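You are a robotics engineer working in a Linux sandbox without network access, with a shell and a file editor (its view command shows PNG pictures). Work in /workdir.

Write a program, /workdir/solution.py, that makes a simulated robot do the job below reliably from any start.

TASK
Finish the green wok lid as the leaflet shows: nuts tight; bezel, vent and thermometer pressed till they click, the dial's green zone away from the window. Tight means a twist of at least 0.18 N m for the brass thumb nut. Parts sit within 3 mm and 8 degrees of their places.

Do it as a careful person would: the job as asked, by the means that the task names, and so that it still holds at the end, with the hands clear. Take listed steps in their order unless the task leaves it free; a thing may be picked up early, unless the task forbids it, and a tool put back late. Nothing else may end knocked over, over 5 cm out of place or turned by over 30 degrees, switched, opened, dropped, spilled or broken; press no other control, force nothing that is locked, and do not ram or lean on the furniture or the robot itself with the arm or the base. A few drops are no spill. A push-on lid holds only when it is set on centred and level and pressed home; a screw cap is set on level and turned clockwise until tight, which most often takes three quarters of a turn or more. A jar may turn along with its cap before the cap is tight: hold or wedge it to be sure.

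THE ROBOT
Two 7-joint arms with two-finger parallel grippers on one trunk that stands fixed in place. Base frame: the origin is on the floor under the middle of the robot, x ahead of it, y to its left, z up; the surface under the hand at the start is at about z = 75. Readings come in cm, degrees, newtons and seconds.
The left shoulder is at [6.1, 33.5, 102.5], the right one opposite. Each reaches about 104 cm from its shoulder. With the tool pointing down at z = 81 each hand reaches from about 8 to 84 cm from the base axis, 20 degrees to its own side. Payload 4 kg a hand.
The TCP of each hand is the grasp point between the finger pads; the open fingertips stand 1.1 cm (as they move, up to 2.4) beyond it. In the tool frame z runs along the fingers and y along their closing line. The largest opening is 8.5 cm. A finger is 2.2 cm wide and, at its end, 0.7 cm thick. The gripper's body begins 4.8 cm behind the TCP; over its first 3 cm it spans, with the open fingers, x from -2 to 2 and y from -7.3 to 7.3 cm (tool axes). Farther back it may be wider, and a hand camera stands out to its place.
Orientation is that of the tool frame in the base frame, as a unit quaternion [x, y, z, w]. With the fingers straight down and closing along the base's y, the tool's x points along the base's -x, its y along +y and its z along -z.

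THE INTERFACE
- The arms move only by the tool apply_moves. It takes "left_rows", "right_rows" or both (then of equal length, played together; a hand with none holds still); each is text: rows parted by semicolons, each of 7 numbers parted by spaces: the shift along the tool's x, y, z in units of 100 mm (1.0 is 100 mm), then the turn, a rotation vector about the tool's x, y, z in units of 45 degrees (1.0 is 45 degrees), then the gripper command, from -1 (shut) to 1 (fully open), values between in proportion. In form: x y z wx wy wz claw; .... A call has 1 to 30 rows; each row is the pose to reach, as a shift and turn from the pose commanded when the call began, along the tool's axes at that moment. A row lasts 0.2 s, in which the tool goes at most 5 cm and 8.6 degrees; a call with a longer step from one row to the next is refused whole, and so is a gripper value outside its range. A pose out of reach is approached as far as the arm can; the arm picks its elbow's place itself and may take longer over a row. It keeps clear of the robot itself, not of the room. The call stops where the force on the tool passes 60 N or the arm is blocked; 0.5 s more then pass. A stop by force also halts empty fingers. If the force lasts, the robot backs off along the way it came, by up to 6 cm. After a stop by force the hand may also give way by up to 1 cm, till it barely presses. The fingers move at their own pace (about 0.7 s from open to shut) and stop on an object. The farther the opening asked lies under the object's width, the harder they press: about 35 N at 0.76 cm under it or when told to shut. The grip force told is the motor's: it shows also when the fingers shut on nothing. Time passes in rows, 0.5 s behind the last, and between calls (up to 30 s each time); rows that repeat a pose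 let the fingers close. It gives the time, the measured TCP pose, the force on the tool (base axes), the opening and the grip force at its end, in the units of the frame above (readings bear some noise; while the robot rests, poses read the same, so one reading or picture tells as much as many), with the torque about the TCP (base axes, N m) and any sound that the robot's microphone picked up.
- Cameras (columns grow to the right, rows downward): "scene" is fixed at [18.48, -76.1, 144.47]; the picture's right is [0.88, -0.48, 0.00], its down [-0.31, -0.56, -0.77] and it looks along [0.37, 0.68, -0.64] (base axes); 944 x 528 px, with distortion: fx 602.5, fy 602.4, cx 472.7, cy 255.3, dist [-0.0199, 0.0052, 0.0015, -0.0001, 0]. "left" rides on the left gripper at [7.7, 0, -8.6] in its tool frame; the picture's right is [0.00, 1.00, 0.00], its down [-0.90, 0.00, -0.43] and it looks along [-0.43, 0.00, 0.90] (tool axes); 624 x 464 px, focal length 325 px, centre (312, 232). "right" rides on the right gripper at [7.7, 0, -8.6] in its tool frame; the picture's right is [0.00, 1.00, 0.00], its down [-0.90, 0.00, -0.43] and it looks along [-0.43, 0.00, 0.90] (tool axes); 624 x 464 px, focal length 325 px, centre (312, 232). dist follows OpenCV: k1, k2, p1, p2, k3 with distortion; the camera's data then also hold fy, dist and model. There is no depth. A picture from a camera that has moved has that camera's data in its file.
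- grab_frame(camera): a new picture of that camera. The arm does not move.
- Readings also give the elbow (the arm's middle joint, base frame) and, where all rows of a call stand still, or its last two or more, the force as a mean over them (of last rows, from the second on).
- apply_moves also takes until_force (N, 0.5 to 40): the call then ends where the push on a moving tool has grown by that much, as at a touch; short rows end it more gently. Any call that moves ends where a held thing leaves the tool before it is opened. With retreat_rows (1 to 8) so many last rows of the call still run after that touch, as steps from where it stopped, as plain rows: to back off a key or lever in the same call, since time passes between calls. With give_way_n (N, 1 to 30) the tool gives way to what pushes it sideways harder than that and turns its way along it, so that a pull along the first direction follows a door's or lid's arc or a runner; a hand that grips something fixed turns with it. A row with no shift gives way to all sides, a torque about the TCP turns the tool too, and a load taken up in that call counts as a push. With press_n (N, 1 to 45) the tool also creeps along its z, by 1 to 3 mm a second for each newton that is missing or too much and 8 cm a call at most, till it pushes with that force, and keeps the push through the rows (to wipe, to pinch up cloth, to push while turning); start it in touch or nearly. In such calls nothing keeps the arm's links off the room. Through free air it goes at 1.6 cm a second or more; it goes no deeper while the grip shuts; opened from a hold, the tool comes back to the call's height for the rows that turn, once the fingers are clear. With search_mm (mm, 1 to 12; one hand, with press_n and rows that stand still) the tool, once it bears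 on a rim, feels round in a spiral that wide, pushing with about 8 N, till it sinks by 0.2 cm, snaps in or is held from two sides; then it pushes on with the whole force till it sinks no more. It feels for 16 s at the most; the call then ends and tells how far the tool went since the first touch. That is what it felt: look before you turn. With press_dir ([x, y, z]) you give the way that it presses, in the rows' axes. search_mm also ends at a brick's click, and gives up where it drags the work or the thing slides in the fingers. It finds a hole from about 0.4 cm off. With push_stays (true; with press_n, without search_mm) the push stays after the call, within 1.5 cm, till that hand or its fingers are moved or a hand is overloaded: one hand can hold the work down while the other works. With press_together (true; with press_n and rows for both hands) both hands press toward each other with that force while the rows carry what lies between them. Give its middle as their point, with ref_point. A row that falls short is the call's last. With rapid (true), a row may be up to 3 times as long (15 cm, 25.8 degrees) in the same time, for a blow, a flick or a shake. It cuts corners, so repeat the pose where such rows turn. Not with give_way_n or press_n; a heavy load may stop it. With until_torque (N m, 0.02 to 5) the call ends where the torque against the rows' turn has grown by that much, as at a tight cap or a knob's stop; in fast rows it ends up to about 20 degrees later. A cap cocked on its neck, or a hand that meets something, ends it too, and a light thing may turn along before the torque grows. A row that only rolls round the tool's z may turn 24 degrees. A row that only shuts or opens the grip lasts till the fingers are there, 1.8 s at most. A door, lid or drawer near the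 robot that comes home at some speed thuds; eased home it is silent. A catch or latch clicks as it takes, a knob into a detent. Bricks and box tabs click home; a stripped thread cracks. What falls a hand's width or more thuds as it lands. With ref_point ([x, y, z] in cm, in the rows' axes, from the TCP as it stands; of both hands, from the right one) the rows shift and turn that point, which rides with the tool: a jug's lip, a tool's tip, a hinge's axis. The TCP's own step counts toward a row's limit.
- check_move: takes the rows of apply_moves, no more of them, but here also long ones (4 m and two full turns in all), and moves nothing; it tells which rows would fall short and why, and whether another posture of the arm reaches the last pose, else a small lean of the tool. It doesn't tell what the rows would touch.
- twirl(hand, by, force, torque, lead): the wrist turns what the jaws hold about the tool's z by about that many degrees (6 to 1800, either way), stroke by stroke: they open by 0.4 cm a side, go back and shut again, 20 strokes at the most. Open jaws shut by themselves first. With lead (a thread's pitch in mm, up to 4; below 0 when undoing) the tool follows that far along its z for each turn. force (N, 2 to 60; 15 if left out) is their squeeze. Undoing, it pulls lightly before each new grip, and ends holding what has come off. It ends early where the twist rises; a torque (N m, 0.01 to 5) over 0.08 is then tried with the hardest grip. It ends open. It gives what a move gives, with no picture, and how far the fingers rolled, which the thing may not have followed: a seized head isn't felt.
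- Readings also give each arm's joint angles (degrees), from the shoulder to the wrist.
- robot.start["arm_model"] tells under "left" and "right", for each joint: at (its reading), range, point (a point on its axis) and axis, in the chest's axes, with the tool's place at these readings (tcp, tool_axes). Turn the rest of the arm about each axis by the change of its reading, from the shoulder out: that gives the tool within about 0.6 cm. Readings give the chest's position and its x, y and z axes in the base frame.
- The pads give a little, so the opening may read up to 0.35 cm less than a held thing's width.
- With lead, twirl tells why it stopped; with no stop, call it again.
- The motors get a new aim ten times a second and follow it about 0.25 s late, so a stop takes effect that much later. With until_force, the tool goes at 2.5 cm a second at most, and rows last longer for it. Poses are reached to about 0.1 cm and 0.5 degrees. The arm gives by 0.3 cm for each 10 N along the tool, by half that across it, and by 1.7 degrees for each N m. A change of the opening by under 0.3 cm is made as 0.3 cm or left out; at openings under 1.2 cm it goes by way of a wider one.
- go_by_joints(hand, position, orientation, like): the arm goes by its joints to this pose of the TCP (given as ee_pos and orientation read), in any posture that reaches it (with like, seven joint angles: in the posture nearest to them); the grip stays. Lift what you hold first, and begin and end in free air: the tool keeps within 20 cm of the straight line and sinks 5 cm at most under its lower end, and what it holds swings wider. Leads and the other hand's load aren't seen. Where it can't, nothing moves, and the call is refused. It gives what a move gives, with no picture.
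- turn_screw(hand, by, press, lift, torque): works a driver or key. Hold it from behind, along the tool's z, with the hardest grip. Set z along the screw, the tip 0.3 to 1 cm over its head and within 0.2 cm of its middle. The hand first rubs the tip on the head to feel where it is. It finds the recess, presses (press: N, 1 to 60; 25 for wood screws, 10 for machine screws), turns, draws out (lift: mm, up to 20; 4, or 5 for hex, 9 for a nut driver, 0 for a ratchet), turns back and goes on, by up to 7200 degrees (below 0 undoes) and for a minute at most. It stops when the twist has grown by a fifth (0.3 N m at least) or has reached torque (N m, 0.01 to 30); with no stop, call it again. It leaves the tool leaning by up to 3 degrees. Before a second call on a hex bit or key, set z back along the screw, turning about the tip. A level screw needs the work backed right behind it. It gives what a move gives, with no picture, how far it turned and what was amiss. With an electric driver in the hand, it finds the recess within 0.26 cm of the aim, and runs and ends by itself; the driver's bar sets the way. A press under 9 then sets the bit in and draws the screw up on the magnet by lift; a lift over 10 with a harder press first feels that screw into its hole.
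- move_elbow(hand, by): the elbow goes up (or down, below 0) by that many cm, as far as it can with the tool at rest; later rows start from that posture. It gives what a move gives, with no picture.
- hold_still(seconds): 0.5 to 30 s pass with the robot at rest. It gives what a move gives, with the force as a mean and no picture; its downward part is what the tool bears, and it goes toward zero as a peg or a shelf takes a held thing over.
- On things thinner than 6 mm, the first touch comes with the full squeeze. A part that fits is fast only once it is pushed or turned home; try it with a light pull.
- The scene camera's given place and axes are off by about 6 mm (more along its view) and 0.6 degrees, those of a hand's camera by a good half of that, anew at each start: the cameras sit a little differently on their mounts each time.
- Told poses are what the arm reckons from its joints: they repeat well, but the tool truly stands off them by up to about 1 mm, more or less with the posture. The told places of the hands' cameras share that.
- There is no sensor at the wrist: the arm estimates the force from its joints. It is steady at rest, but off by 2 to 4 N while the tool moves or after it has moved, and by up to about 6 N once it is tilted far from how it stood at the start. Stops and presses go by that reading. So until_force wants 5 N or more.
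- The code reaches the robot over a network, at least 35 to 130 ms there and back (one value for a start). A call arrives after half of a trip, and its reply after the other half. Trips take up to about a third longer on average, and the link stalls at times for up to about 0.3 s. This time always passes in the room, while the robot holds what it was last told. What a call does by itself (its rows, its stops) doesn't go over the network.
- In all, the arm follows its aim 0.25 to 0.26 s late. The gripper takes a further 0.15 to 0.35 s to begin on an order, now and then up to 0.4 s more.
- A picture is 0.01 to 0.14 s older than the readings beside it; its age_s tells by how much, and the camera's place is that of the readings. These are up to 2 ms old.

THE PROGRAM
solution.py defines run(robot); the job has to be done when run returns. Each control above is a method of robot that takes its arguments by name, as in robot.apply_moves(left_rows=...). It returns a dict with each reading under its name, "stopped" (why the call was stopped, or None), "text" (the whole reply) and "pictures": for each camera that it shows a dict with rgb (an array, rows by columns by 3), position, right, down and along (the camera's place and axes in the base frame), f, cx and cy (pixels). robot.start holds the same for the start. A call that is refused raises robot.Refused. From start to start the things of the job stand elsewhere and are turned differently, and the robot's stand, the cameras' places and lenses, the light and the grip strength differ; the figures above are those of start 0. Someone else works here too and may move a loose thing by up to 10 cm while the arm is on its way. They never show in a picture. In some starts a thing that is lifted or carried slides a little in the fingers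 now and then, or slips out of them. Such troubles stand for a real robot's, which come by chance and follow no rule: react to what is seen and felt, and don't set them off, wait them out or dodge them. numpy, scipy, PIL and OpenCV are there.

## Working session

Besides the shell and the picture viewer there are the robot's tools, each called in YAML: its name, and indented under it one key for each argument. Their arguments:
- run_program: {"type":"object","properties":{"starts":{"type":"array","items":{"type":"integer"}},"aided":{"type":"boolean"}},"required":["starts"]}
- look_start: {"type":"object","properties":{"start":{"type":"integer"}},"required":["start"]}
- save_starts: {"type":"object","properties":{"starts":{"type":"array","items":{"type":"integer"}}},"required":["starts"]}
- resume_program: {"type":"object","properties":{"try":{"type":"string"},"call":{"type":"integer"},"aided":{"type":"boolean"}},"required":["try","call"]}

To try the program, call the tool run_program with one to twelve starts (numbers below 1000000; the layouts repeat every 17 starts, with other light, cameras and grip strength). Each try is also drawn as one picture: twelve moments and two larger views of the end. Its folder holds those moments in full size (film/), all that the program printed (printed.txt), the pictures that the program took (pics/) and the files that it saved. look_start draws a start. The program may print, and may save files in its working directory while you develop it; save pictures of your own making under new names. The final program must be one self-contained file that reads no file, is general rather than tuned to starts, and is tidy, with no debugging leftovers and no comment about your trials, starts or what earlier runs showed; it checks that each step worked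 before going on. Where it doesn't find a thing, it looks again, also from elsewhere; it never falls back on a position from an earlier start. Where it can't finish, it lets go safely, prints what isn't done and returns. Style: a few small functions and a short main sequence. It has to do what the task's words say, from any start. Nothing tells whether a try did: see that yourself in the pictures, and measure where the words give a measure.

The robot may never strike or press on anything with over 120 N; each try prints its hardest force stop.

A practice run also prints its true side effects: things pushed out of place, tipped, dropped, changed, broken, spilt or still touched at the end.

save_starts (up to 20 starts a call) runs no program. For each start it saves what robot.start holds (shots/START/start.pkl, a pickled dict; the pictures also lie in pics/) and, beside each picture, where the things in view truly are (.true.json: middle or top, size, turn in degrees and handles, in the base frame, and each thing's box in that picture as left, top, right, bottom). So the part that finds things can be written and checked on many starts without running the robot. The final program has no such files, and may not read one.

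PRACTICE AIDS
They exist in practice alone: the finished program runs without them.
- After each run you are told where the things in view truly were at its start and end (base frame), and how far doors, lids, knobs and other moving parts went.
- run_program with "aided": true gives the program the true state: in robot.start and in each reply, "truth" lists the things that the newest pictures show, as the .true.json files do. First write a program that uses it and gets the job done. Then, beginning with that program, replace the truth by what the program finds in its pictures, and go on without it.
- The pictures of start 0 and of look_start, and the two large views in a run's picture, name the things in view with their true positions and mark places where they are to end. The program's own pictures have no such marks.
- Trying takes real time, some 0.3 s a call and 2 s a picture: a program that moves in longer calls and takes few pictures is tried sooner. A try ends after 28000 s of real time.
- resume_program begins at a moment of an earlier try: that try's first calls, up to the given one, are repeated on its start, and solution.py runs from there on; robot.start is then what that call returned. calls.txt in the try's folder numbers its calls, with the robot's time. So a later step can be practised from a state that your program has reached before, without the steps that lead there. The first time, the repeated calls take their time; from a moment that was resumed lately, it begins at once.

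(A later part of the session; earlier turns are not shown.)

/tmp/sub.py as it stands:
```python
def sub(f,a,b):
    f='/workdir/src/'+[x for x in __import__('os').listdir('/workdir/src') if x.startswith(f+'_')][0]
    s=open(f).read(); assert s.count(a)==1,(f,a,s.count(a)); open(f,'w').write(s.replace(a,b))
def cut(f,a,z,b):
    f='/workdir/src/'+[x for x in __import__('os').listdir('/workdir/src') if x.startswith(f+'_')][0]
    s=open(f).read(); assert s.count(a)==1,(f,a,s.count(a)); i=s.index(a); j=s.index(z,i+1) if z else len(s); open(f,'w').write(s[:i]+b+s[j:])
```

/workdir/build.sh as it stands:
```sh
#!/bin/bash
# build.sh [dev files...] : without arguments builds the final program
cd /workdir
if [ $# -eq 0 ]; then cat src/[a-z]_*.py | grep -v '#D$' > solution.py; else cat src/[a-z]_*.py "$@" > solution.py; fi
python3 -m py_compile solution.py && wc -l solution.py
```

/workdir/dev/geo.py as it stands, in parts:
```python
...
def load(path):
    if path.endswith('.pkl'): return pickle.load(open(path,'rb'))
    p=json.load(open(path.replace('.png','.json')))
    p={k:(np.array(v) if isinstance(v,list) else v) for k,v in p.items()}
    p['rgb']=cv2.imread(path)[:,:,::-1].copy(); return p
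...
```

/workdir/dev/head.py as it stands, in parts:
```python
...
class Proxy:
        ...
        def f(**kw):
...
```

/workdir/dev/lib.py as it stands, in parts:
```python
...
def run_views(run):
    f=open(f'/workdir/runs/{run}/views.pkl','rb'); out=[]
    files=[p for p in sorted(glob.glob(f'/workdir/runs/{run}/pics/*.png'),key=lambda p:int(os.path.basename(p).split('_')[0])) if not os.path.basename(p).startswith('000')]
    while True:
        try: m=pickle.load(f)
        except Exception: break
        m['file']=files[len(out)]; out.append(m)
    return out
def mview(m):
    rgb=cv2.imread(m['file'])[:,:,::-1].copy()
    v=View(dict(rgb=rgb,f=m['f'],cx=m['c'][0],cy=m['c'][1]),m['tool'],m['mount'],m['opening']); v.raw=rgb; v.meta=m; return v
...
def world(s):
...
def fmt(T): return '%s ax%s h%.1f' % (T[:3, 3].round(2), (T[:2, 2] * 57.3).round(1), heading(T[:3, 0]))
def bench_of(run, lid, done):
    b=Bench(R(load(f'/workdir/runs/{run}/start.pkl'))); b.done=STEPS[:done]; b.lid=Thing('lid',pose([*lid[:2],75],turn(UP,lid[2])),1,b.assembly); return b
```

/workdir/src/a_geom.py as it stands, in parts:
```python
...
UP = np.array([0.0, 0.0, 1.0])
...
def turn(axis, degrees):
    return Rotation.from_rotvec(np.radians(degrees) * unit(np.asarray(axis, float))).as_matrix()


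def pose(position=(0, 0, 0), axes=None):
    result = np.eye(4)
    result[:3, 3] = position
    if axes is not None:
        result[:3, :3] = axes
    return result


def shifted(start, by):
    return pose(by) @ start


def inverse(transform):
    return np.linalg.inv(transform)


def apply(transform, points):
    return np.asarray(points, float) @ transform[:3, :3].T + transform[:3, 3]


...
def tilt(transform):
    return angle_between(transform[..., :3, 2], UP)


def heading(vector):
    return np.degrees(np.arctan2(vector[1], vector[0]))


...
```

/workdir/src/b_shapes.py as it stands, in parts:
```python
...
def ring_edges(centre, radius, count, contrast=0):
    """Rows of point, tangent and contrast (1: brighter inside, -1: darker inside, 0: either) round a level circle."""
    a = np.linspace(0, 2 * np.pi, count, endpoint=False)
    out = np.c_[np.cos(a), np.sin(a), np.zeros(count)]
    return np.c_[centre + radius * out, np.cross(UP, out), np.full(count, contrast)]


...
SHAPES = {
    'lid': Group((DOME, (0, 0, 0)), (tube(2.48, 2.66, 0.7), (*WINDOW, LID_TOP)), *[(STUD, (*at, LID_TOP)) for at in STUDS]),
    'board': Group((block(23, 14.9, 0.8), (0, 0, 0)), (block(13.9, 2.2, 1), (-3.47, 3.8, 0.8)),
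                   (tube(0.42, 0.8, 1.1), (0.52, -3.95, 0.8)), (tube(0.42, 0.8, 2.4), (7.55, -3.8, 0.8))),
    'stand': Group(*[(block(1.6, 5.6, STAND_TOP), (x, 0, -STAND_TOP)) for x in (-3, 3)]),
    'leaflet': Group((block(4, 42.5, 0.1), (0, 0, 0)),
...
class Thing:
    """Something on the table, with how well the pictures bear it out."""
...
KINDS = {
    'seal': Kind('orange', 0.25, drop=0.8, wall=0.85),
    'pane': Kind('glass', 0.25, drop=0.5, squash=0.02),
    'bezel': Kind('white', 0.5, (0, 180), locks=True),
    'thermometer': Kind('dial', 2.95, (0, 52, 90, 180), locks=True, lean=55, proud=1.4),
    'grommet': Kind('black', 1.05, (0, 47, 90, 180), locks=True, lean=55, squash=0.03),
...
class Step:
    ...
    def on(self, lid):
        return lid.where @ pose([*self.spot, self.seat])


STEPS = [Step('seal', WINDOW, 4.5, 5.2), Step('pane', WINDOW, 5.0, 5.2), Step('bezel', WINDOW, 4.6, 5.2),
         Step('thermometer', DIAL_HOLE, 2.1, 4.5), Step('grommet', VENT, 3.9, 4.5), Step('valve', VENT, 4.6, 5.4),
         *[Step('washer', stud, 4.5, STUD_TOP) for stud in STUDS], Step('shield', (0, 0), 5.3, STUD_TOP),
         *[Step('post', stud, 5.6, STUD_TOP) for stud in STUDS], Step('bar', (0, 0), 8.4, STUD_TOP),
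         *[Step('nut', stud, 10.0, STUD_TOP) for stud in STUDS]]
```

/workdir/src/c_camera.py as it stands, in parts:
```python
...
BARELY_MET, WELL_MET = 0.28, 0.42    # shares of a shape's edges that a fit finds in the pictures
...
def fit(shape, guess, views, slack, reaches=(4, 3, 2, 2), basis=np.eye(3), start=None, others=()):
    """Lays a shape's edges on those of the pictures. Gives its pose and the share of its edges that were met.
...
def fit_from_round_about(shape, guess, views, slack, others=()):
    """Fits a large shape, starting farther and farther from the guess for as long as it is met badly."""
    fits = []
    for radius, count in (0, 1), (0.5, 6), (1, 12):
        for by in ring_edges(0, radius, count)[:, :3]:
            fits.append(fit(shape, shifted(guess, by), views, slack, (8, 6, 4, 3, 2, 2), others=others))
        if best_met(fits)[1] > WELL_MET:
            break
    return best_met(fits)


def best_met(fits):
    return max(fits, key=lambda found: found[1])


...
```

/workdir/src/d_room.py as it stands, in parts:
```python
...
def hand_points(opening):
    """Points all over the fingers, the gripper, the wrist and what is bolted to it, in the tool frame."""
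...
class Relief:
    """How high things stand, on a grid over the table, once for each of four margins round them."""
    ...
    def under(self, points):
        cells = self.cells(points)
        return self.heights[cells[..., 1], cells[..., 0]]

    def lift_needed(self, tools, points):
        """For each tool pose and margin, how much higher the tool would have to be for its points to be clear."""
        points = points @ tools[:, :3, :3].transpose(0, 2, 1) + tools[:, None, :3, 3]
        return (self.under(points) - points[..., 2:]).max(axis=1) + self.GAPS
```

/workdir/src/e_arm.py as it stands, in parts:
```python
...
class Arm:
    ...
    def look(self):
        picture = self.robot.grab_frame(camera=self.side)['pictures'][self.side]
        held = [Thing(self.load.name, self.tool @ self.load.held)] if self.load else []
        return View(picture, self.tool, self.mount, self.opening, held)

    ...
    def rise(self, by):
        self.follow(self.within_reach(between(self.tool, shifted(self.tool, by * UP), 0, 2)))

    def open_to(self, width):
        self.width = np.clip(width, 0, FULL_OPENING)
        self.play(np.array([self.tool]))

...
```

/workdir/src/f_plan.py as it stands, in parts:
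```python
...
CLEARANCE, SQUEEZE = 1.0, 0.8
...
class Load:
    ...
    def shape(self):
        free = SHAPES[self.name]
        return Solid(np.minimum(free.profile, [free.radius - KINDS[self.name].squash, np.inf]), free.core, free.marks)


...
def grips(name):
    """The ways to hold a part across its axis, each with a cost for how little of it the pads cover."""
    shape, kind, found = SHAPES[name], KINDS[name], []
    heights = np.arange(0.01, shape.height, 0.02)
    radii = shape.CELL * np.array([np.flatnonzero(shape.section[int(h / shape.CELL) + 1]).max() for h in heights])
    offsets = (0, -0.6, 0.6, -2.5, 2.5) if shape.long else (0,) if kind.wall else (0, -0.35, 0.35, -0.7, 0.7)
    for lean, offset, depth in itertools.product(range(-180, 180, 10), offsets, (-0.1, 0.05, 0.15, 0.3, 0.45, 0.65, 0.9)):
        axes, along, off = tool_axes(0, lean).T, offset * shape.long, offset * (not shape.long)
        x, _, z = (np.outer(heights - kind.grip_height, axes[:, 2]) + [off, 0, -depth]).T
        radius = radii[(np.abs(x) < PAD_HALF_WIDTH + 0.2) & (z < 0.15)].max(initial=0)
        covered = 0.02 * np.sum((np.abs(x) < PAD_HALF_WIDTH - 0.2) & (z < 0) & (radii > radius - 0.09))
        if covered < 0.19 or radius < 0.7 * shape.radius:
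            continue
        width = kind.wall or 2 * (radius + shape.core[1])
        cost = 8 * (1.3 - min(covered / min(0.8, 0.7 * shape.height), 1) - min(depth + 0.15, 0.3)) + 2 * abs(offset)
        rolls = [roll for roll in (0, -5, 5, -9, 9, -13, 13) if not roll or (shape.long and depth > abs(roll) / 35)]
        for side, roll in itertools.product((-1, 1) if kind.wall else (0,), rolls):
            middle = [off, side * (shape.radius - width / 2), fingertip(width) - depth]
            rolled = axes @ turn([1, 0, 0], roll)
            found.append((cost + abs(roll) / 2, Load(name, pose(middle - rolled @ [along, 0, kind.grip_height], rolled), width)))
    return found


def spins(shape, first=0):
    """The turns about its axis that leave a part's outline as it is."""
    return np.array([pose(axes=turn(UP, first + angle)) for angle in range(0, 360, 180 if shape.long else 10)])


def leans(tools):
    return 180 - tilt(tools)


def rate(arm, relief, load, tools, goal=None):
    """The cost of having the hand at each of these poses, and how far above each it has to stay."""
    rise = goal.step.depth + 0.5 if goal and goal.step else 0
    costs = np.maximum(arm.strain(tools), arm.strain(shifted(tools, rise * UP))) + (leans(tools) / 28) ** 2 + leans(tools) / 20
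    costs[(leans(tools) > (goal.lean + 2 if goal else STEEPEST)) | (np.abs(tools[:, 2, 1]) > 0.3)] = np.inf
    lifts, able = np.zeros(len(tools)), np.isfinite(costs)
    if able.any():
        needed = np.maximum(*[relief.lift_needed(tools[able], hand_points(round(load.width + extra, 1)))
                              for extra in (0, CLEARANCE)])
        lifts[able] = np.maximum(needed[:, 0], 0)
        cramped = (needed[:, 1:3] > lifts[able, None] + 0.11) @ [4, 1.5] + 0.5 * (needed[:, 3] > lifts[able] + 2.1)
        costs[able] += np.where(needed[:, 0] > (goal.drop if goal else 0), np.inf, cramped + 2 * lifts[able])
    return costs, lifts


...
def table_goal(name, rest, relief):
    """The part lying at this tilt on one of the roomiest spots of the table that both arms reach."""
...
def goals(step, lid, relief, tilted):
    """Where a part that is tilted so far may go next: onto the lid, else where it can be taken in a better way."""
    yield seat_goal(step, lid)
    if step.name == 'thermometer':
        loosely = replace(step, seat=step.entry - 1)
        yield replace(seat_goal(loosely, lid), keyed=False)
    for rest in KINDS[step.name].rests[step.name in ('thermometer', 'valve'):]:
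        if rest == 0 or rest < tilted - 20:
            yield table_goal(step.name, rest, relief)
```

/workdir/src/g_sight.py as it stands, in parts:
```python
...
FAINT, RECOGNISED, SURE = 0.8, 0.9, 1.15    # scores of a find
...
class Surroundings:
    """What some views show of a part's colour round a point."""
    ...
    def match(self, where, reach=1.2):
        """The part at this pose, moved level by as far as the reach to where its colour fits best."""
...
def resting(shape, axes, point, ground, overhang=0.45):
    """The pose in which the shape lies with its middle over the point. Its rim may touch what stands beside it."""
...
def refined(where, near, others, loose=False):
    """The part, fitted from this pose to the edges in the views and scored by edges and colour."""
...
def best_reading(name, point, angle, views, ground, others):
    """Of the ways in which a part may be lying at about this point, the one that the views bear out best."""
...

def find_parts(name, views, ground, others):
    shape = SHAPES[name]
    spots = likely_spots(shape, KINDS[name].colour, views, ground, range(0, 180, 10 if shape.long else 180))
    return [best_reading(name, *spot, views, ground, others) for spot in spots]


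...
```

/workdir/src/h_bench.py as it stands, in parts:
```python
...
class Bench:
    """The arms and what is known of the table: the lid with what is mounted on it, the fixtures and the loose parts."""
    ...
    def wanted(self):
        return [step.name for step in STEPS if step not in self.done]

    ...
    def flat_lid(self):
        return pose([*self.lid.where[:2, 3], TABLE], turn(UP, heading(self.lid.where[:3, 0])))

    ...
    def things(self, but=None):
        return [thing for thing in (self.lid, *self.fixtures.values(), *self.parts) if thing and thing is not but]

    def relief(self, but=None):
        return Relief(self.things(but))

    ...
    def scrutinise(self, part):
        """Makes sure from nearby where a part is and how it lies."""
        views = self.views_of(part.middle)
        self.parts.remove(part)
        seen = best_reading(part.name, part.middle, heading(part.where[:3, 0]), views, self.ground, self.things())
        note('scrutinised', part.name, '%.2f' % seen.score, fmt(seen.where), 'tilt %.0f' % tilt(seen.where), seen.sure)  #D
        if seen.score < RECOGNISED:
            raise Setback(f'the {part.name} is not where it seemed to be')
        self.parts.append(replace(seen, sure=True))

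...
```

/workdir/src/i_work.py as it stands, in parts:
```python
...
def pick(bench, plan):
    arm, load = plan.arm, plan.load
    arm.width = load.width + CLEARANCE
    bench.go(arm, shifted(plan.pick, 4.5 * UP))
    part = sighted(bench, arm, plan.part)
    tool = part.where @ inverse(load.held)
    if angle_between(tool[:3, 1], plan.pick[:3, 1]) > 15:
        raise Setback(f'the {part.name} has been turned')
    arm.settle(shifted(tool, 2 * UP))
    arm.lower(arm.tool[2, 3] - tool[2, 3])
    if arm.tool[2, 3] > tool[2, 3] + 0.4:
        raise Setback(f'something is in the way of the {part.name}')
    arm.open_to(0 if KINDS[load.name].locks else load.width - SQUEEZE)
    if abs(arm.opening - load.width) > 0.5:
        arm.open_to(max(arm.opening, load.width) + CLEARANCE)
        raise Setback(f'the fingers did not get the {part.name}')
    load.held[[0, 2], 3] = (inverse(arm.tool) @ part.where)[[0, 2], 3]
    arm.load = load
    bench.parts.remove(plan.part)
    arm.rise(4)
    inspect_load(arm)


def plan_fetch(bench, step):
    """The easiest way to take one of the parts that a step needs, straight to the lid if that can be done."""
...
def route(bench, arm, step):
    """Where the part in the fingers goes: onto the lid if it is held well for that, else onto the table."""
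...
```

```bash
cd /workdir && cat > /tmp/chain.py <<'E'
exec(open('dev/lib.py').read())
import random
def note(*a): pass
rng=np.random.default_rng(int(sys.argv[1])); N=int(sys.argv[2]); only=sys.argv[3:] 
W={}
cases=[(i,r) for i,s in enumerate(STEPS) if i not in (7,10,13) for r in KINDS[s.name].rests if r and (not only or s.name in only)]
for n in range(N):
    s=int(rng.integers(17)); i,rest=cases[n%len(cases)]; step=STEPS[i]
    if s not in W: W[s]=world(s)
    arms,fix,parts=W[s]
    b=Bench.__new__(Bench); b.arms=arms; b.done=STEPS[:i]; b.lid=Thing('lid',fix[0].where,1); b.lid.shape=b.assembly; b.fixtures={f.name:f for f in fix[1:]}
    w=b.wanted[1:]; b.parts=[]
    for p in parts:
        if p.name in w: w.remove(p.name); b.parts.append(Thing(p.name,p.where,0.5))
    rel=b.relief(); sh=SHAPES[step.name]
    while True:
        pt=np.array([rng.uniform(36,80),rng.uniform(-42,42),75])
        where=resting(sh,turn(UP,rng.uniform(0,360))@turn([1,0,0],rest),pt,Relief([]))
        if rel.under(apply(where,sh.points))[:,1].max()<=75: break
    part=Thing(step.name,where,2,sure=True); others=b.parts; out=[]; t=time.time()
    for move in range(6):
        b.parts=[p for p in others if p.name!=step.name]+[part]
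        try: plan=plan_fetch(b,step)
        except Setback as e: out.append('DEAD'); break
        b.parts.remove(part); plan.arm.load=plan.load
        try: r=route(b,plan.arm,step)
        except Setback: out.append('NOROUTE'); plan.arm.load=None; break
        plan.arm.load=None; end=r.place@plan.load.held
        out.append('%s%.0f:%s(%.0f/%.0f)'%(plan.arm.side[0],plan.cost%50,'seat' if r.goal.step is step else 'hole' if r.goal.step else '%.0f@%.0f'%(tilt(end),heading(end[:3,2])),leans(plan.pick),leans(r.place)))
        if r.goal.step is step: break
        part=Thing(step.name,end,2,sure=True)
    else: out.append('LOOP')
    print(s,step.name,rest,pt[:2].round(0),'%.0f'%heading(where[:3,2]),' '.join(out),'%.0fs'%(time.time()-t),flush=True)
E
(timeout 550 python3 /tmp/chain.py 1 90 > /tmp/c1.txt 2>&1 & timeout 550 python3 /tmp/chain.py 2 90 > /tmp/c2.txt 2>&1; wait); cat /tmp/c1.txt /tmp/c2.txt | wc -l; cat /tmp/c1.txt /tmp/c2.txt | grep "DEAD\|LOOP\|NOROUTE\|Error" | sort -k2
```

```text
180
5 bar 90 [ 39. -34.] -150 DEAD 1s
9 bar 90 [ 45. -36.] -151 DEAD 1s
0 bar 90 [ 60. -26.] -91 DEAD 1s
11 bar 90 [ 61. -25.] -71 DEAD 1s
16 bar 90 [ 64. -38.] -65 DEAD 1s
15 bar 90 [ 77. -42.] -32 DEAD 1s
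13 bar 90 [ 79. -34.] 67 DEAD 1s
9 bar 90 [39. 39.] 104 DEAD 1s
5 bar 90 [47. -5.] -10 DEAD 1s
3 bar 90 [49. 34.] -104 DEAD 1s
12 bezel 180 [ 37. -18.] -169 DEAD 0s
14 bezel 180 [ 38. -19.] 147 DEAD 0s
9 bezel 180 [ 41. -25.] 12 DEAD 0s
7 bezel 180 [ 59. -16.] -27 DEAD 0s
2 bezel 180 [ 70. -31.] -157 DEAD 0s
10 bezel 180 [ 75. -22.] 79 DEAD 0s
8 bezel 180 [42. -8.] -17 DEAD 0s
2 bezel 180 [44. 27.] 31 DEAD 0s
4 bezel 180 [44. 28.] 44 DEAD 0s
4 bezel 180 [45.  6.] 65 DEAD 0s
1 bezel 180 [76. 31.] -164 DEAD 0s
10 bezel 180 [78. 38.] -163 DEAD 0s
1 grommet 180 [ 65. -35.] 117 DEAD 1s
1 nut 180 [ 39. -26.] 74 l13:90@20(50/40) DEAD 3s
11 nut 180 [ 39. -29.] -38 l13:90@20(50/40) DEAD 3s
16 nut 180 [ 46. -36.] 178 l13:90@20(50/40) DEAD 3s
15 nut 180 [ 56. -22.] -30 l13:90@20(50/40) DEAD 3s
5 nut 180 [ 63. -20.] 8 l13:90@20(50/40) DEAD 3s
12 nut 180 [ 76. -34.] 46 r13:90@-20(50/40) DEAD 2s
9 nut 90 [ 71. -19.] 136 DEAD 1s
9 nut 90 [59.  9.] -78 DEAD 1s
11 post 100 [ 47. -29.] 51 DEAD 0s
12 post 100 [ 57. -31.] -10 DEAD 0s
5 post 100 [ 59. -41.] -37 DEAD 0s
14 post 100 [ 66. -27.] 53 DEAD 0s
15 post 100 [ 78. -38.] 165 DEAD 0s
11 post 180 [ 36. -11.] -69 l14:100@-90(40/40) DEAD 2s
16 post 180 [ 55. -17.] 131 r14:100@-30(20/60) DEAD 2s
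8 post 180 [ 60. -34.] -158 l12:100@0(50/30) DEAD 1s
9 post 180 [ 73. -38.] 98 r13:100@0(50/30) DEAD 1s
16 post 180 [ 76. -29.] -177 r14:100@-20(40/40) DEAD 1s
15 post 180 [41.  3.] -91 l13:100@30(20/60) DEAD 2s
8 post 180 [64. 26.] 33 r12:100@0(50/30) DEAD 2s
2 post 180 [74. 20.] 127 l13:100@20(40/40) DEAD 1s
13 washer 90 [ 43. -10.] 24 DEAD 1s
7 washer 90 [ 43. -19.] 61 DEAD 1s
6 washer 90 [64. 16.] -129 DEAD 2s
```

```bash
cd /workdir && cat > /tmp/e2.py <<'E'
exec(open('/tmp/sub.py').read())
sub('f', """    lifts, able = np.zeros(len(tools)), np.isfinite(costs)
""", """    if goal and not goal.step:    # a part that lies on its side is best taken up again with its top toward the robot
        costs += 8 * (1 + tools[:, 0, :3] @ load.held[:3, 2])
    lifts, able = np.zeros(len(tools)), np.isfinite(costs)
""")
sub('f', "        if rest == 0 or rest < tilted - 20:\n", "        if rest < tilted + 20:\n")
E
python3 /tmp/e2.py; (timeout 550 python3 /tmp/chain.py 1 150 > /tmp/c1.txt 2>&1 & timeout 550 python3 /tmp/chain.py 2 150 > /tmp/c2.txt 2>&1; wait); cat /tmp/c1.txt /tmp/c2.txt | wc -l; cat /tmp/c1.txt /tmp/c2.txt | grep "DEAD\|LOOP\|NOROUTE\|Error" | grep -v "bar 90\|bezel 180" | sort -k2; cat /tmp/c1.txt | grep " 180 \| 100 " | grep -v bezel | sort -k2 | awk 'NR%2' | head -30
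```

```text
256
15 post 100 [ 78. -38.] 165 DEAD 0s
15 post 180 [ 76. -40.] -87 r13:100@180(50/30) r9:100@180(10/10) r9:100@180(10/10) r9:100@180(10/10) r9:100@180(10/10) r9:100@180(10/10) LOOP 3s
3 grommet 180 [ 56. -33.] 106 l15:90@180(50/40) r25:seat(40/50) 2s
11 grommet 180 [36. 12.] 169 r20:90@160(50/40) r21:seat(40/50) 2s
3 grommet 180 [51. 40.] -29 r16:90@180(50/40) l20:seat(40/50) 2s
0 grommet 180 [58. 40.] 13 r17:90@-140(50/40) l19:seat(40/50) 2s
4 nut 180 [ 65. -20.] -21 l13:90@-160(50/40) l21:0@-23(40/50) l1:seat(0/0) 4s
12 nut 180 [ 76. -34.] 46 r13:90@180(50/40) l21:0@-69(40/50) l1:seat(0/0) 3s
13 nut 180 [44. 15.] 115 r15:90@180(60/30) r21:0@-23(40/50) r1:seat(0/0) 4s
12 nut 180 [46. 23.] 164 r13:90@180(50/40) l21:0@179(40/50) l1:seat(0/0) 4s
4 post 100 [ 38. -24.] -40 r28:0@20(40/60) r5:seat(20/20) 0s
14 post 100 [ 66. -27.] 53 r9:100@180(20/20) l28:0@-150(40/60) l5:seat(20/20) 1s
0 post 100 [43. 40.] -121 l31:0@-150(40/60) l5:seat(20/20) 0s
7 post 100 [68.  5.] 62 l29:0@48(40/60) r5:seat(20/20) 0s
11 post 180 [ 36. -11.] -69 r15:100@150(40/40) l9:100@180(10/10) r28:0@4(40/60) r5:seat(20/20) 2s
4 post 180 [ 44. -36.] -63 l12:100@180(50/30) l28:0@-142(40/60) l5:seat(20/20) 2s
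16 post 180 [ 76. -29.] -177 l15:100@180(50/30) r29:0@167(40/60) r5:seat(20/20) 2s
8 post 180 [64. 26.] 33 r13:100@180(50/30) r28:0@167(40/60) r5:seat(20/20) 2s
16 thermometer 180 [ 54. -17.] -145 l13:90@180(50/40) r11:hole(41/50) r1:seat(0/0) 4s
5 thermometer 180 [ 69. -35.] -40 l13:90@180(60/30) r11:hole(40/50) l5:seat(10/10) 5s
2 thermometer 180 [41.  2.] -142 r15:90@170(40/50) r13:hole(40/50) r2:hole(10/10) r2:hole(10/10) r2:hole(10/10) l14:seat(30/30) 15s
0 thermometer 180 [53. 10.] 0 l15:90@180(50/40) l22:seat(41/50) 3s
1 thermometer 90 [ 76. -39.] 100 r13:hole(40/50) r0:seat(0/0) 1s
3 valve 180 [38. 15.] 68 r14:90@180(50/40) r19:seat(40/50) 3s
7 valve 180 [45. 28.] -67 r13:90@180(50/40) l18:seat(40/50) 2s
1 valve 180 [55. 26.] -6 r14:90@160(50/40) r19:seat(40/50) 3s
16 valve 180 [76. 18.] 153 r13:90@160(50/40) l19:seat(40/50) 2s
```

```bash
cd /workdir && for d in runs/015_start* runs/012_start*; do echo -n "$(basename $d): "; awk '/fetch thermometer/{printf "[%s %s] ", $4, $NF} /DONE bezel/{f=1} /DONE thermometer/{f=0} f&&/^route/{printf "%s ", $2} END{print ""}' $d/log.txt; done; cat /tmp/c1.txt /tmp/c2.txt | grep thermometer | grep -c "hole.*hole"; cat /tmp/c1.txt /tmp/c2.txt | grep -c thermometer;  cat /tmp/c1.txt /tmp/c2.txt | grep thermometer | grep "hole.*hole"
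```

```text
015_start34: [right 10] seat 
015_start35: [right 0] seat 
015_start36: [left 10] seat 
015_start37: [right 10] seat 
015_start38: [left 10] seat 
015_start40: [left 0] seat 
015_start42: [left 20] seat 
015_start43: [left 10] seat 
015_start46: [left 0] seat 
015_start47: [right 0] seat 
015_start50: [left 20] seat 
015_start54: [right 10] seat 
012_start0: [right 10] seat 
012_start1: [right 0] seat 
012_start10: [left 10] seat [left 40] seat 
012_start11: [right 0] seat 
012_start14: [right 10] seat 
012_start15: [right 0] seat 
012_start2: [left 10] seat 
012_start3: [right 10] seat 
012_start4: [left 10] seat 
012_start5: [left 10] seat 
012_start7: [left 0] seat 
012_start9: [left 10] seat 
3
48
2 thermometer 180 [41.  2.] -142 r15:90@170(40/50) r13:hole(40/50) r2:hole(10/10) r2:hole(10/10) r2:hole(10/10) l14:seat(30/30) 15s
4 thermometer 52 [ 61. -29.] 66 r5:hole(32/20) r1:hole(10/10) l9:seat(20/20) 8s
2 thermometer 52 [ 52. -22.] -70 r5:hole(32/20) r2:hole(10/10) r2:hole(10/10) r2:hole(10/10) l14:seat(30/30) 15s
```

```bash
cd /workdir && cat > /tmp/p1.py <<'E'
exec(open('dev/lib.py').read())
for s in (15,4):
    arms,fix,parts=world(s); i=9; step=STEPS[i]
    b=Bench.__new__(Bench); b.arms=arms; b.done=STEPS[:i]; b.lid=Thing('lid',fix[0].where,1); b.lid.shape=b.assembly; b.fixtures={f.name:f for f in fix[1:]}
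    b.parts=[p for p in parts if p.name in('bar','nut')]
    rel=b.relief(); sh=SHAPES['post']
    g=table_goal('post',0,rel); print(s,fmt(b.lid.where),len(g.poses),g.poses[::36,:3,3])
    where=resting(sh,turn(UP,180)@turn([0,1,0],100),np.array([45,-20,75.]),Relief([]))
    part=Thing('post',where)
    turns=spins(sh,heading(where[2,:2]))
    for cost,load in grips('post'):
        picks=where@turns@inverse(load.held); places=g.poses@inverse(load.held)
        if leans(picks).min()>62 or leans(places).min()>64: continue
        a=min(rate(arm,rel,load,picks)[0].min() for arm in arms); c=min(rate(arm,rel,load,places,g)[0].min() for arm in arms)
        if np.isfinite(a): print('  %.1f'%cost,load.held[:3,3],'w%.2f'%load.width,'%.0f %.0f'%(leans(picks).min(),leans(places).min()),'%.1f %.1f'%(a,c), rel.lift_needed(places[:1],hand_points(round(load.width,1)))[0,0].round(2))
E
python3 /tmp/p1.py | head -70
```

```text
15 [62.6 -3.  75. ] ax[0. 0.] h-87.0 144 [[ 40.    0.5  75. ]
 [ 42.5  10.5  75. ]
 [ 40.5  -9.5  75. ]
 [ 45.5 -18.5  75. ]]
  6.2 [ 1.119 -0.     2.52 ] w2.72 40 60 4.5 inf 4.23
  6.2 [-1.119 -0.     2.52 ] w2.72 40 60 10.0 17.2 4.36Traceback (most recent call last):
  File "/tmp/p1.py", line 3, in <module>
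    arms,fix,parts=world(s); i=9; step=STEPS[i]
                   ~~~~~^^^
  File "<string>", line 58, in world
TypeError: 'Load' object is not callable
```

```bash
cd /workdir && cat > /tmp/e3.py <<'E'
exec(open('/tmp/sub.py').read())
sub('f', "        if covered < 0.19 or radius < 0.7 * shape.radius:", "        if covered < 0.19 or radius < np.interp(kind.grip_height, heights, radii) - 0.1:")
E
python3 /tmp/e3.py; (timeout 550 python3 /tmp/chain.py 3 70 post > /tmp/c1.txt 2>&1 & timeout 550 python3 /tmp/chain.py 4 100 nut valve grommet washer > /tmp/c2.txt 2>&1; wait); cat /tmp/c1.txt /tmp/c2.txt | wc -l; cat /tmp/c1.txt /tmp/c2.txt | grep "DEAD\|LOOP\|NOROUTE\|Error" | sort -k2; head -12 /tmp/c1.txt
python3 - <<'E'
exec(open('dev/lib.py').read())
for c,l in sorted(grips('post'),key=lambda g:g[0])[:12]: print('%.1f'%c,l.held[:3,3],'%.0f'%(180-tilt(l.held)),l.width)
E
```

```text
170
5 valve 90 [ 62. -20.] -115 DEAD 2s
13 post 100 [46. 25.] 120 l25:0@2(40/60) l2:seat(0/0) 2s
1 post 180 [40. -6.] 82 l16:100@180(50/30) r23:0@-123(40/60) r2:seat(0/0) 5s
4 post 100 [ 68. -32.] 51 r2:100@170(0/0) r22:0@-62(40/60) l2:seat(0/0) 3s
2 post 180 [36. 40.] 17 r13:100@180(50/30) l22:0@90(40/60) l2:seat(0/0) 4s
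2 post 100 [ 70. -39.] 165 r25:0@148(41/60) l2:seat(0/0) 2s
5 post 180 [ 52. -34.] 148 l12:100@180(50/30) l22:0@-165(40/60) l2:seat(0/0) 4s
8 post 100 [45. 11.] 17 r2:100@170(0/0) r22:0@143(40/60) r2:seat(0/0) 4s
15 post 180 [73. 13.] 156 l14:100@-160(50/30) l22:0@15(40/60) l2:seat(0/0) 4s
3 post 100 [55. 22.] -134 l23:0@-80(40/60) r3:seat(10/10) 3s
13 post 180 [41. 29.] 52 r13:100@180(50/30) r21:0@-40(40/60) r2:seat(0/0) 4s
15 post 100 [42. 17.] 15 l22:0@15(40/60) l2:seat(0/0) 2s
8 post 180 [ 74. -19.] 112 r22:100@160(40/40) l22:0@-151(40/60) l2:seat(0/0) 3s
0.0 [1.973 0.    2.961] 70 1.8
0.0 [1.819 0.    3.293] 60 1.8
0.0 [1.819 0.    3.143] 60 1.8
0.0 [1.609 0.    3.592] 50 1.8
0.0 [1.609 0.    3.442] 50 1.8
0.0 [1.609 0.    3.292] 50 1.8
0.0 [1.35  0.    3.851] 40 1.8
0.0 [1.35  0.    3.701] 40 1.8
0.0 [1.35  0.    3.551] 40 1.8
0.0 [1.35  0.    3.351] 40 1.8
0.0 [1.05  0.    4.061] 30 1.8
0.0 [1.05  0.    3.911] 30 1.8
```

```bash
cd /workdir && cat > /tmp/e4.py <<'E'
exec(open('/tmp/sub.py').read())
sub('i', """    arm.rise(4)
    return arm.look(), felt
""", """    arm.rise(4)
    arm.open_to(2 * radius + CLEARANCE)
    return arm.look(), felt
""")
sub('c', """    fits = []
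    for radius, count in (0, 1), (0.5, 6), (1, 12):
        for by in ring_edges(0, radius, count)[:, :3]:
            fits.append(fit(shape, shifted(guess, by), views, slack, (8, 6, 4, 3, 2, 2), others=others))
""", """    fits = []
    for radius, count, angles in (0, 1, (0, -3, 3)), (0.5, 6, [0]), (1, 12, [0]):
        for by, angle in itertools.product(ring_edges(0, radius, count)[:, :3], angles):
            start = guess @ pose(by, turn(UP, angle))
            fits.append(fit(shape, start, views, slack, (8, 6, 4, 3, 2, 2), others=others))
""")
E
python3 /tmp/e4.py; cat > /tmp/p2.py <<'E'
exec(open('dev/lib.py').read())
M=run_views('015_start42'); v=mview(M[40]); b=bench_of('015_start42',(60.27,-10.9,-90.5),5); st=STEPS[5]
print([(t['centre'],t['yaw']) for t in M[40]['truth'] if 'green wok' in t['name']])
oth=[Thing(st.name, st.on(b.lid))]
for by,a in [((0,0),0),((0,0),-3),((0,0),3),((.5,0),0),((-.5,0),0),((0,.5),0),((0,-.5),0)]:
    t=time.time(); w,m=fit(b.lid.shape,b.flat_lid@pose([*by,0],turn(UP,a)),[v],[0.4, 0.4, 0.15, 0.2, 0.2, 1.5],(8,6,4,3,2,2),others=oth); print(by,a,'%.2f'%m,fmt(w),'%.2fs'%(time.time()-t))
E
python3 /tmp/p2.py; grep -h "^lid met" runs/015_start*/log.txt | awk '{print int($3*20)/20}' | sort | uniq -c
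```

```text
[([60.3, -11.4, 80.5], -92.0)]
(0, 0) 0 0.53 [ 60.18 -11.14  74.98] ax[-0. -0.] h-88.6 0.06s
(0, 0) -3 0.31 [ 60.29 -11.2   75.04] ax[-0.  0.] h-93.4 0.06s
(0, 0) 3 0.51 [ 60.26 -10.9   75.07] ax[-0.1 -0. ] h-86.7 0.06s
(0.5, 0) 0 0.74 [ 60.29 -11.41  75.09] ax[ 0.  -0.1] h-92.2 0.06s
(-0.5, 0) 0 0.20 [ 60.29 -10.44  75.01] ax[-0. -0.] h-90.8 0.06s
(0, 0.5) 0 0.22 [ 60.77 -10.81  75.25] ax[ 0.2 -0. ] h-89.6 0.06s
(0, -0.5) 0 0.27 [ 59.76 -11.19  74.77] ax[-0.   0.1] h-89.5 0.06s
      1 0.35
      1 0.4
      9 0.45
     21 0.5
     68 0.55
    132 0.6
    146 0.65
     98 0.7
     32 0.75
      6 0.8
```

```bash
cd /workdir && cat > /tmp/e5.py <<'E'
exec(open('/tmp/sub.py').read())
sub('c', """    \"\"\"Fits a large shape, starting farther and farther from the guess for as long as it is met badly.\"\"\"
    fits = []
    for radius, count, angles in (0, 1, (0, -3, 3)), (0.5, 6, [0]), (1, 12, [0]):
        for by, angle in itertools.product(ring_edges(0, radius, count)[:, :3], angles):
            start = guess @ pose(by, turn(UP, angle))
            fits.append(fit(shape, start, views, slack, (8, 6, 4, 3, 2, 2), others=others))
        if best_met(fits)[1] > WELL_MET:
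""", """    \"\"\"Fits a large shape from the guess and from round it, and from farther off if it is met badly.\"\"\"
    fits = []
    for radius, count in (0, 1), (0.5, 6), (1, 12):
        for by in ring_edges(0, radius, count)[:, :3]:
            fits.append(fit(shape, shifted(guess, by), views, slack, (8, 6, 4, 3, 2, 2), others=others))
        if radius and best_met(fits)[1] > WELL_MET:
""")
sub('g', """def find_parts(name, views, ground, others):""", """def propped(part, views, ground, others):
    \"\"\"The part as it would lie with one side on something else, tipped as the views bear out best.\"\"\"
    near = Surroundings(part.name, part.middle, views, others)
    tips = [turn(part.where[:3, :3] @ turn(UP, angle)[0], by) for angle in range(0, 360, 45) for by in (10, 22)]
    poses = [near.match(resting(part.shape, tip @ part.where[:3, :3], part.middle, ground, 0)).where for tip in tips]
    best = max((refined(where, near, others, loose=True) for where in poses), key=lambda found: found.score)
    return replace(best, score=best.score - 0.15)


def find_parts(name, views, ground, others):""")
sub('h', """        note('scrutinised',""", """        if seen.score < SURE:
            seen = max(seen, propped(seen, views, self.ground, self.things()), key=lambda found: found.score)
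        note('scrutinised',""")
E
python3 /tmp/e5.py; cat > /tmp/p3.py <<'E'
exec(open('dev/lib.py').read())
M=run_views('015_start34'); V=[mview(M[i]) for i in (110,111)]; g=Relief([])
p=best_reading('bar',np.array([54.87,-41.92,75.8]),112.8,V,g,[]); print(p.score,fmt(p.where))
t=time.time(); q=propped(p,V,g,[]); print(q.score,fmt(q.where),tilt(q.where),q.middle,time.time()-t)
E
python3 /tmp/p3.py; grep -h "^scrutinised" runs/01[125]_start*/log.txt
```

```text
0.6959173275168576 [ 54.63 -42.12  75.02] ax[-0.  0.] h116.4
1.042780805932709 [ 55.05 -41.82  76.04] ax[ 6.3 -8.8] h113.4 10.881332441582442 [ 55.135 -41.942  76.822] 0.6498451232910156
scrutinised valve 1.62 [68.11 42.19 75.01] ax[ 0. -0.] h0.0 tilt 0 True
scrutinised nut 1.59 [42.06  9.62 75.  ] ax[-0.  0.] h0.0 tilt 0 True
scrutinised grommet 1.12 [40.16  6.44 75.45] ax[ 38.82 -15.81] h67.8 tilt 47 False
scrutinised bezel 1.18 [73.63 27.4  75.71] ax[ 1.34 13.78] h-0.0 tilt 14 True
scrutinised nut 1.56 [45.05 10.1  75.05] ax[-0.01 -0.  ] h-0.0 tilt 0 True
scrutinised nut 1.65 [41.51 10.01 75.05] ax[-0.01  0.  ] h0.0 tilt 0 True
scrutinised pane 1.37 [65.44 31.08 76.38] ax[  0.4  -15.91] h0.0 tilt 16 True
scrutinised grommet 1.47 [61.78 41.12 75.07] ax[-0. -0.] h-0.0 tilt 0 True
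scrutinised valve 1.41 [77.11 19.97 75.01] ax[0. 0.] h0.0 tilt 0 True
scrutinised nut 1.62 [38.03 21.04 74.94] ax[-0. -0.] h-0.0 tilt 0 True
scrutinised bezel 1.14 [65.72 30.35 75.06] ax[-0.01  0.07] h0.0 tilt 0 False
scrutinised valve 1.47 [52.76  5.83 75.  ] ax[-0. -0.] h-0.0 tilt 0 True
scrutinised washer 0.54 [ 65.37 -11.68  80.96] ax[-56.44   9.9 ] h-100.0 tilt 90 False
scrutinised washer 0.65 [ 65.39 -11.53  80.33] ax[-24.77 -14.02] h-3.5 tilt 30 False
scrutinised valve 1.53 [45.2  13.63 76.15] ax[-10.78  56.28] h-169.2 tilt 90 True
scrutinised valve 1.61 [ 45.24 -13.14  75.16] ax[35.74  8.89] h104.0 tilt 40 True
scrutinised nut 1.55 [45.14 -9.01 74.98] ax[-0. -0.] h-0.0 tilt 0 True
scrutinised valve 1.58 [46.01 19.44 74.99] ax[-0. -0.] h-0.0 tilt 0 True
scrutinised nut 1.61 [44.48 11.01 75.02] ax[-0. -0.] h-0.0 tilt 0 True
scrutinised valve 1.64 [59.83 42.54 74.98] ax[-0.    0.01] h0.0 tilt 0 True
scrutinised nut 1.66 [44.92  9.97 75.  ] ax[-0.  0.] h0.0 tilt 0 True
scrutinised bezel 1.20 [61.36 31.49 75.01] ax[-0.04 -0.08] h-0.0 tilt 0 True
scrutinised grommet 1.56 [79.31 30.94 74.96] ax[0. 0.] h-0.0 tilt 0 True
scrutinised valve 1.61 [57.97 34.04 74.99] ax[-0.  0.] h0.0 tilt 0 True
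scrutinised nut 1.63 [44.54  9.96 75.02] ax[-0.  0.] h0.0 tilt 0 True
scrutinised washer 1.06 [ 54.33 -42.08  75.03] ax[-0.   -0.01] h-0.0 tilt 0 False
scrutinised washer 1.04 [ 52.72 -26.5   75.03] ax[0.01 0.  ] h-0.0 tilt 0 False
scrutinised valve 1.46 [60.54  7.74 77.  ] ax[-0.01  0.  ] h0.0 tilt 180 True
scrutinised valve 1.35 [44.71 14.12 76.18] ax[-8.23 56.71] h-171.7 tilt 90 True
scrutinised valve 1.25 [43.71 14.91 75.14] ax[36.59  4.31] h96.7 tilt 40 True
scrutinised bar 0.69 [ 54.63 -42.11  75.02] ax[-0.    0.02] h116.3 tilt 0 False
scrutinised bar 0.68 [ 54.77 -42.08  75.  ] ax[0.02 0.02] h114.6 tilt 0 False
scrutinised post 1.53 [ 46.08 -42.74  74.98] ax[0.01 0.  ] h0.0 tilt 0 True
scrutinised nut 1.60 [44.91  9.52 75.  ] ax[-0. -0.] h-0.0 tilt 0 True
scrutinised valve 1.62 [72.84 15.84 75.78] ax[-0.  0.] h0.0 tilt 0 True
scrutinised nut 1.50 [44.41 10.03 74.97] ax[ 0.01 -0.  ] h-0.0 tilt 0 True
scrutinised valve 1.47 [77.4   3.91 74.96] ax[ 0. -0.] h0.0 tilt 0 True
scrutinised grommet 1.34 [38.96 16.43 75.46] ax[ 33.06 -25.79] h52.0 tilt 47 True
scrutinised valve 1.51 [58.41 17.79 75.78] ax[-0. -0.] h-0.0 tilt 0 True
scrutinised valve 1.49 [60.49 37.08 74.99] ax[-0. -0.] h-0.0 tilt 0 True
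scrutinised nut 1.56 [41.46 12.07 74.97] ax[0. 0.] h-0.0 tilt 0 True
```

```bash
cd /workdir && ./build.sh && awk 'length>120{print FILENAME":"FNR": "length": "$0}' src/*.py | grep -v '#D$' | cut -c1-220; python3 - <<'E'
import ast,re,collections
src=open('solution.py').read(); t=ast.parse(src)
names=collections.Counter(re.findall(r'[A-Za-z_]\w*',src))
for n in ast.walk(t):
    if isinstance(n,(ast.FunctionDef,ast.ClassDef)) and names[n.name]<2: print('unused def',n.name)
    if isinstance(n,ast.Name) and isinstance(n.ctx,ast.Store) and names[n.id]<2: print('unused name',n.id)
    if isinstance(n,ast.FunctionDef):
        st={x.id for x in ast.walk(n) if isinstance(x,ast.Name) and isinstance(x.ctx,ast.Store)}|{a.arg for a in n.args.args}
        ld={x.id for x in ast.walk(n) if isinstance(x,ast.Name) and isinstance(x.ctx,ast.Load)}
        if st-ld-{'_','self'}: print(n.name,'unused',st-ld)
        if n.end_lineno-n.lineno>26: print('long',n.name,n.end_lineno-n.lineno)
print([w for w in ('note','fmt','truth','open(') if re.search(r'\b'+re.escape(w),src)])
E
```

```text
1572 solution.py
src/b_shapes.py:125: 122: DOME = Solid([(0, 0), (13.85, 0), (13.85, 0.4), (13.1, 0.5), (12.6, 2.2), (11.3, 3.7), (9.5, 4.5), (0, 4.5)], crisp=False,
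src/b_shapes.py:127: 122:                               ring_edges([*DIAL_HOLE, LID_TOP], 0.35, 16, -1), ring_edges([*WINDOW, LID_TOP], 1.78, 36)]))
src/b_shapes.py:130: 124:     'lid': Group((DOME, (0, 0, 0)), (tube(2.48, 2.66, 0.7), (*WINDOW, LID_TOP)), *[(STUD, (*at, LID_TOP)) for at in STUDS]),
src/b_shapes.py:141: 122:     'grommet': Solid([(0.38, 0), (0.65, 0), (0.78, 0.15), (0.78, 0.6), (1.2, 0.6), (1.2, 1.5), (0.48, 1.5), (0.38, 1.4)]),
src/e_arm.py:57: 121:         roll = np.degrees(np.arctan2(np.sum(hinge * -tools[:, :3, 0], axis=1), np.sum(hinge * -tools[:, :3, 1], axis=1)))
src/e_arm.py:115: 124:         return bool(self.play(between(self.tool, shifted(self.tool, -by * UP), 0, max(stride, by / 29)), until_force=force))
src/e_arm.py:159: 124:         return pose([self.shoulder[0] + 38, self.shoulder[1] + 20 * self.sign, TABLE + 23], tool_axes(180 + 28 * self.sign))
src/f_plan.py:57: 122:     for lean, offset, depth in itertools.product(range(-180, 180, 10), offsets, (-0.1, 0.05, 0.15, 0.3, 0.45, 0.65, 0.9)):
src/f_plan.py:70: 129:             found.append((cost + abs(roll) / 2, Load(name, pose(middle - rolled @ [along, 0, kind.grip_height], rolled), width)))
src/f_plan.py:86: 127:     costs = np.maximum(arm.strain(tools), arm.strain(shifted(tools, rise * UP))) + (leans(tools) / 28) ** 2 + leans(tools) / 20
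src/f_plan.py:113: 125:     return Plan(costs.min() if suits(load, goal) else np.inf, arm, load, goal, places[costs.argmin()], lifts[costs.argmin()])
src/f_plan.py:134: 128:         costs = cost + pick_costs[:, None] + place_costs + np.abs(arm.posture(picks)[3][:, None] - arm.posture(places)[3]) / 200
src/f_plan.py:159: 126:             poses += [resting(shape, turn(UP, angle + 10 * flip) @ turn([0, 1, 0], rest) @ turn(UP, 180 * flip), spot, relief)
src/g_sight.py:15: 129:     'brass': lambda light, red, blue: ramp(blue - 0.4 * np.maximum(light, 0), -0.15, -0.35) * ramp(red + 0.2 * blue, 0.16, 0.08),
src/g_sight.py:19: 125:     'white': lambda light, red, blue: ramp(blue, 0.08, 0.18) * ramp(abs(red + 0.13), 0.12, 0.06) * ramp(light, -0.55, -0.25),
src/g_sight.py:20: 152:     'dial': lambda light, red, blue: ramp(np.maximum(blue, 0.4 * abs(red) * (light > 0.1)), 0.08, 0.18) * ramp(light + np.maximum(red, 0), -0.6, -0.25),
src/g_sight.py:21: 134:     'black': lambda light, red, blue: ramp(blue - 0.35 * light, 0.22, 0.38) * ramp(abs(red + 0.08), 0.35, 0.2) * ramp(light, 0, -0.2),
src/g_sight.py:48: 123:     around = cv2.dilate(inside.astype(np.uint8), cv2.getStructuringElement(cv2.MORPH_ELLIPSE, (2 * rim + 1,) * 2)) > inside
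src/g_sight.py:64: 133:     scores = np.array([contrast(colours / np.maximum(seen, 1), seen > 0, outline(solid, pose(axes=turn(UP, angle)), patch, 500 * UP))
src/g_sight.py:126: 128:         tipped = min((resting(shape, tip @ axes, middle, ground, 0) for tip in tips), key=lambda at: apply(at, shape.middle)[2])
src/g_sight.py:189: 132:     tries = [fit(shape, thing.where @ pose(axes=turn(UP, angle)), views[:2], slack, (10, 8, 6, 4)) for angle in range(0, 360, step)]
src/g_sight.py:190: 127:     fits = [fit(shape, where, views, slack, (6, 5, 4, 3, 2, 2)) for where, _ in sorted(tries, key=lambda found: -found[1])[:5]]
src/h_bench.py:75: 134:         lid = fitted_all_round(find_patch('lid', 'green', views, (0,)), self.assembly, views, 10, [self.flat_lid] if self.lid else [])
src/h_bench.py:87: 128:             alike = [Thing(step.name, step.on(lid)) for step in self.done if KINDS[step.name].colour == KINDS[part.name].colour]
src/i_work.py:9: 126:     fits = [refined(where, near, others, loose=3 < tilt(where) < 177) for where in (part.where, near.match(part.where).where)]
src/i_work.py:226: 129:         plan = plan_place(arm, relief, Load(step.name, lowest_edge @ pose((depth - SHAPES[step.name].height) * UP), width), goal)
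src/i_work.py:271: 122:     """Checks a part on the lid and helps it home. Tells whether it is; a part that has to be set anew counts as loose."""
src/i_work.py:299: 122:         arm = empty_hand_over(bench, next(done for done in bench.done if done.name == 'bar'), 0, width + CLEARANCE, 1).arm
src/i_work.py:331: 127:     loose = [part for part in bench.parts if part.name == step.name and part.score > SURE and distance(part.where, seat) > 1.4]
long fit 32
unused def __post_init__
unused def point_at
edges unused {'eye'}
[]
```

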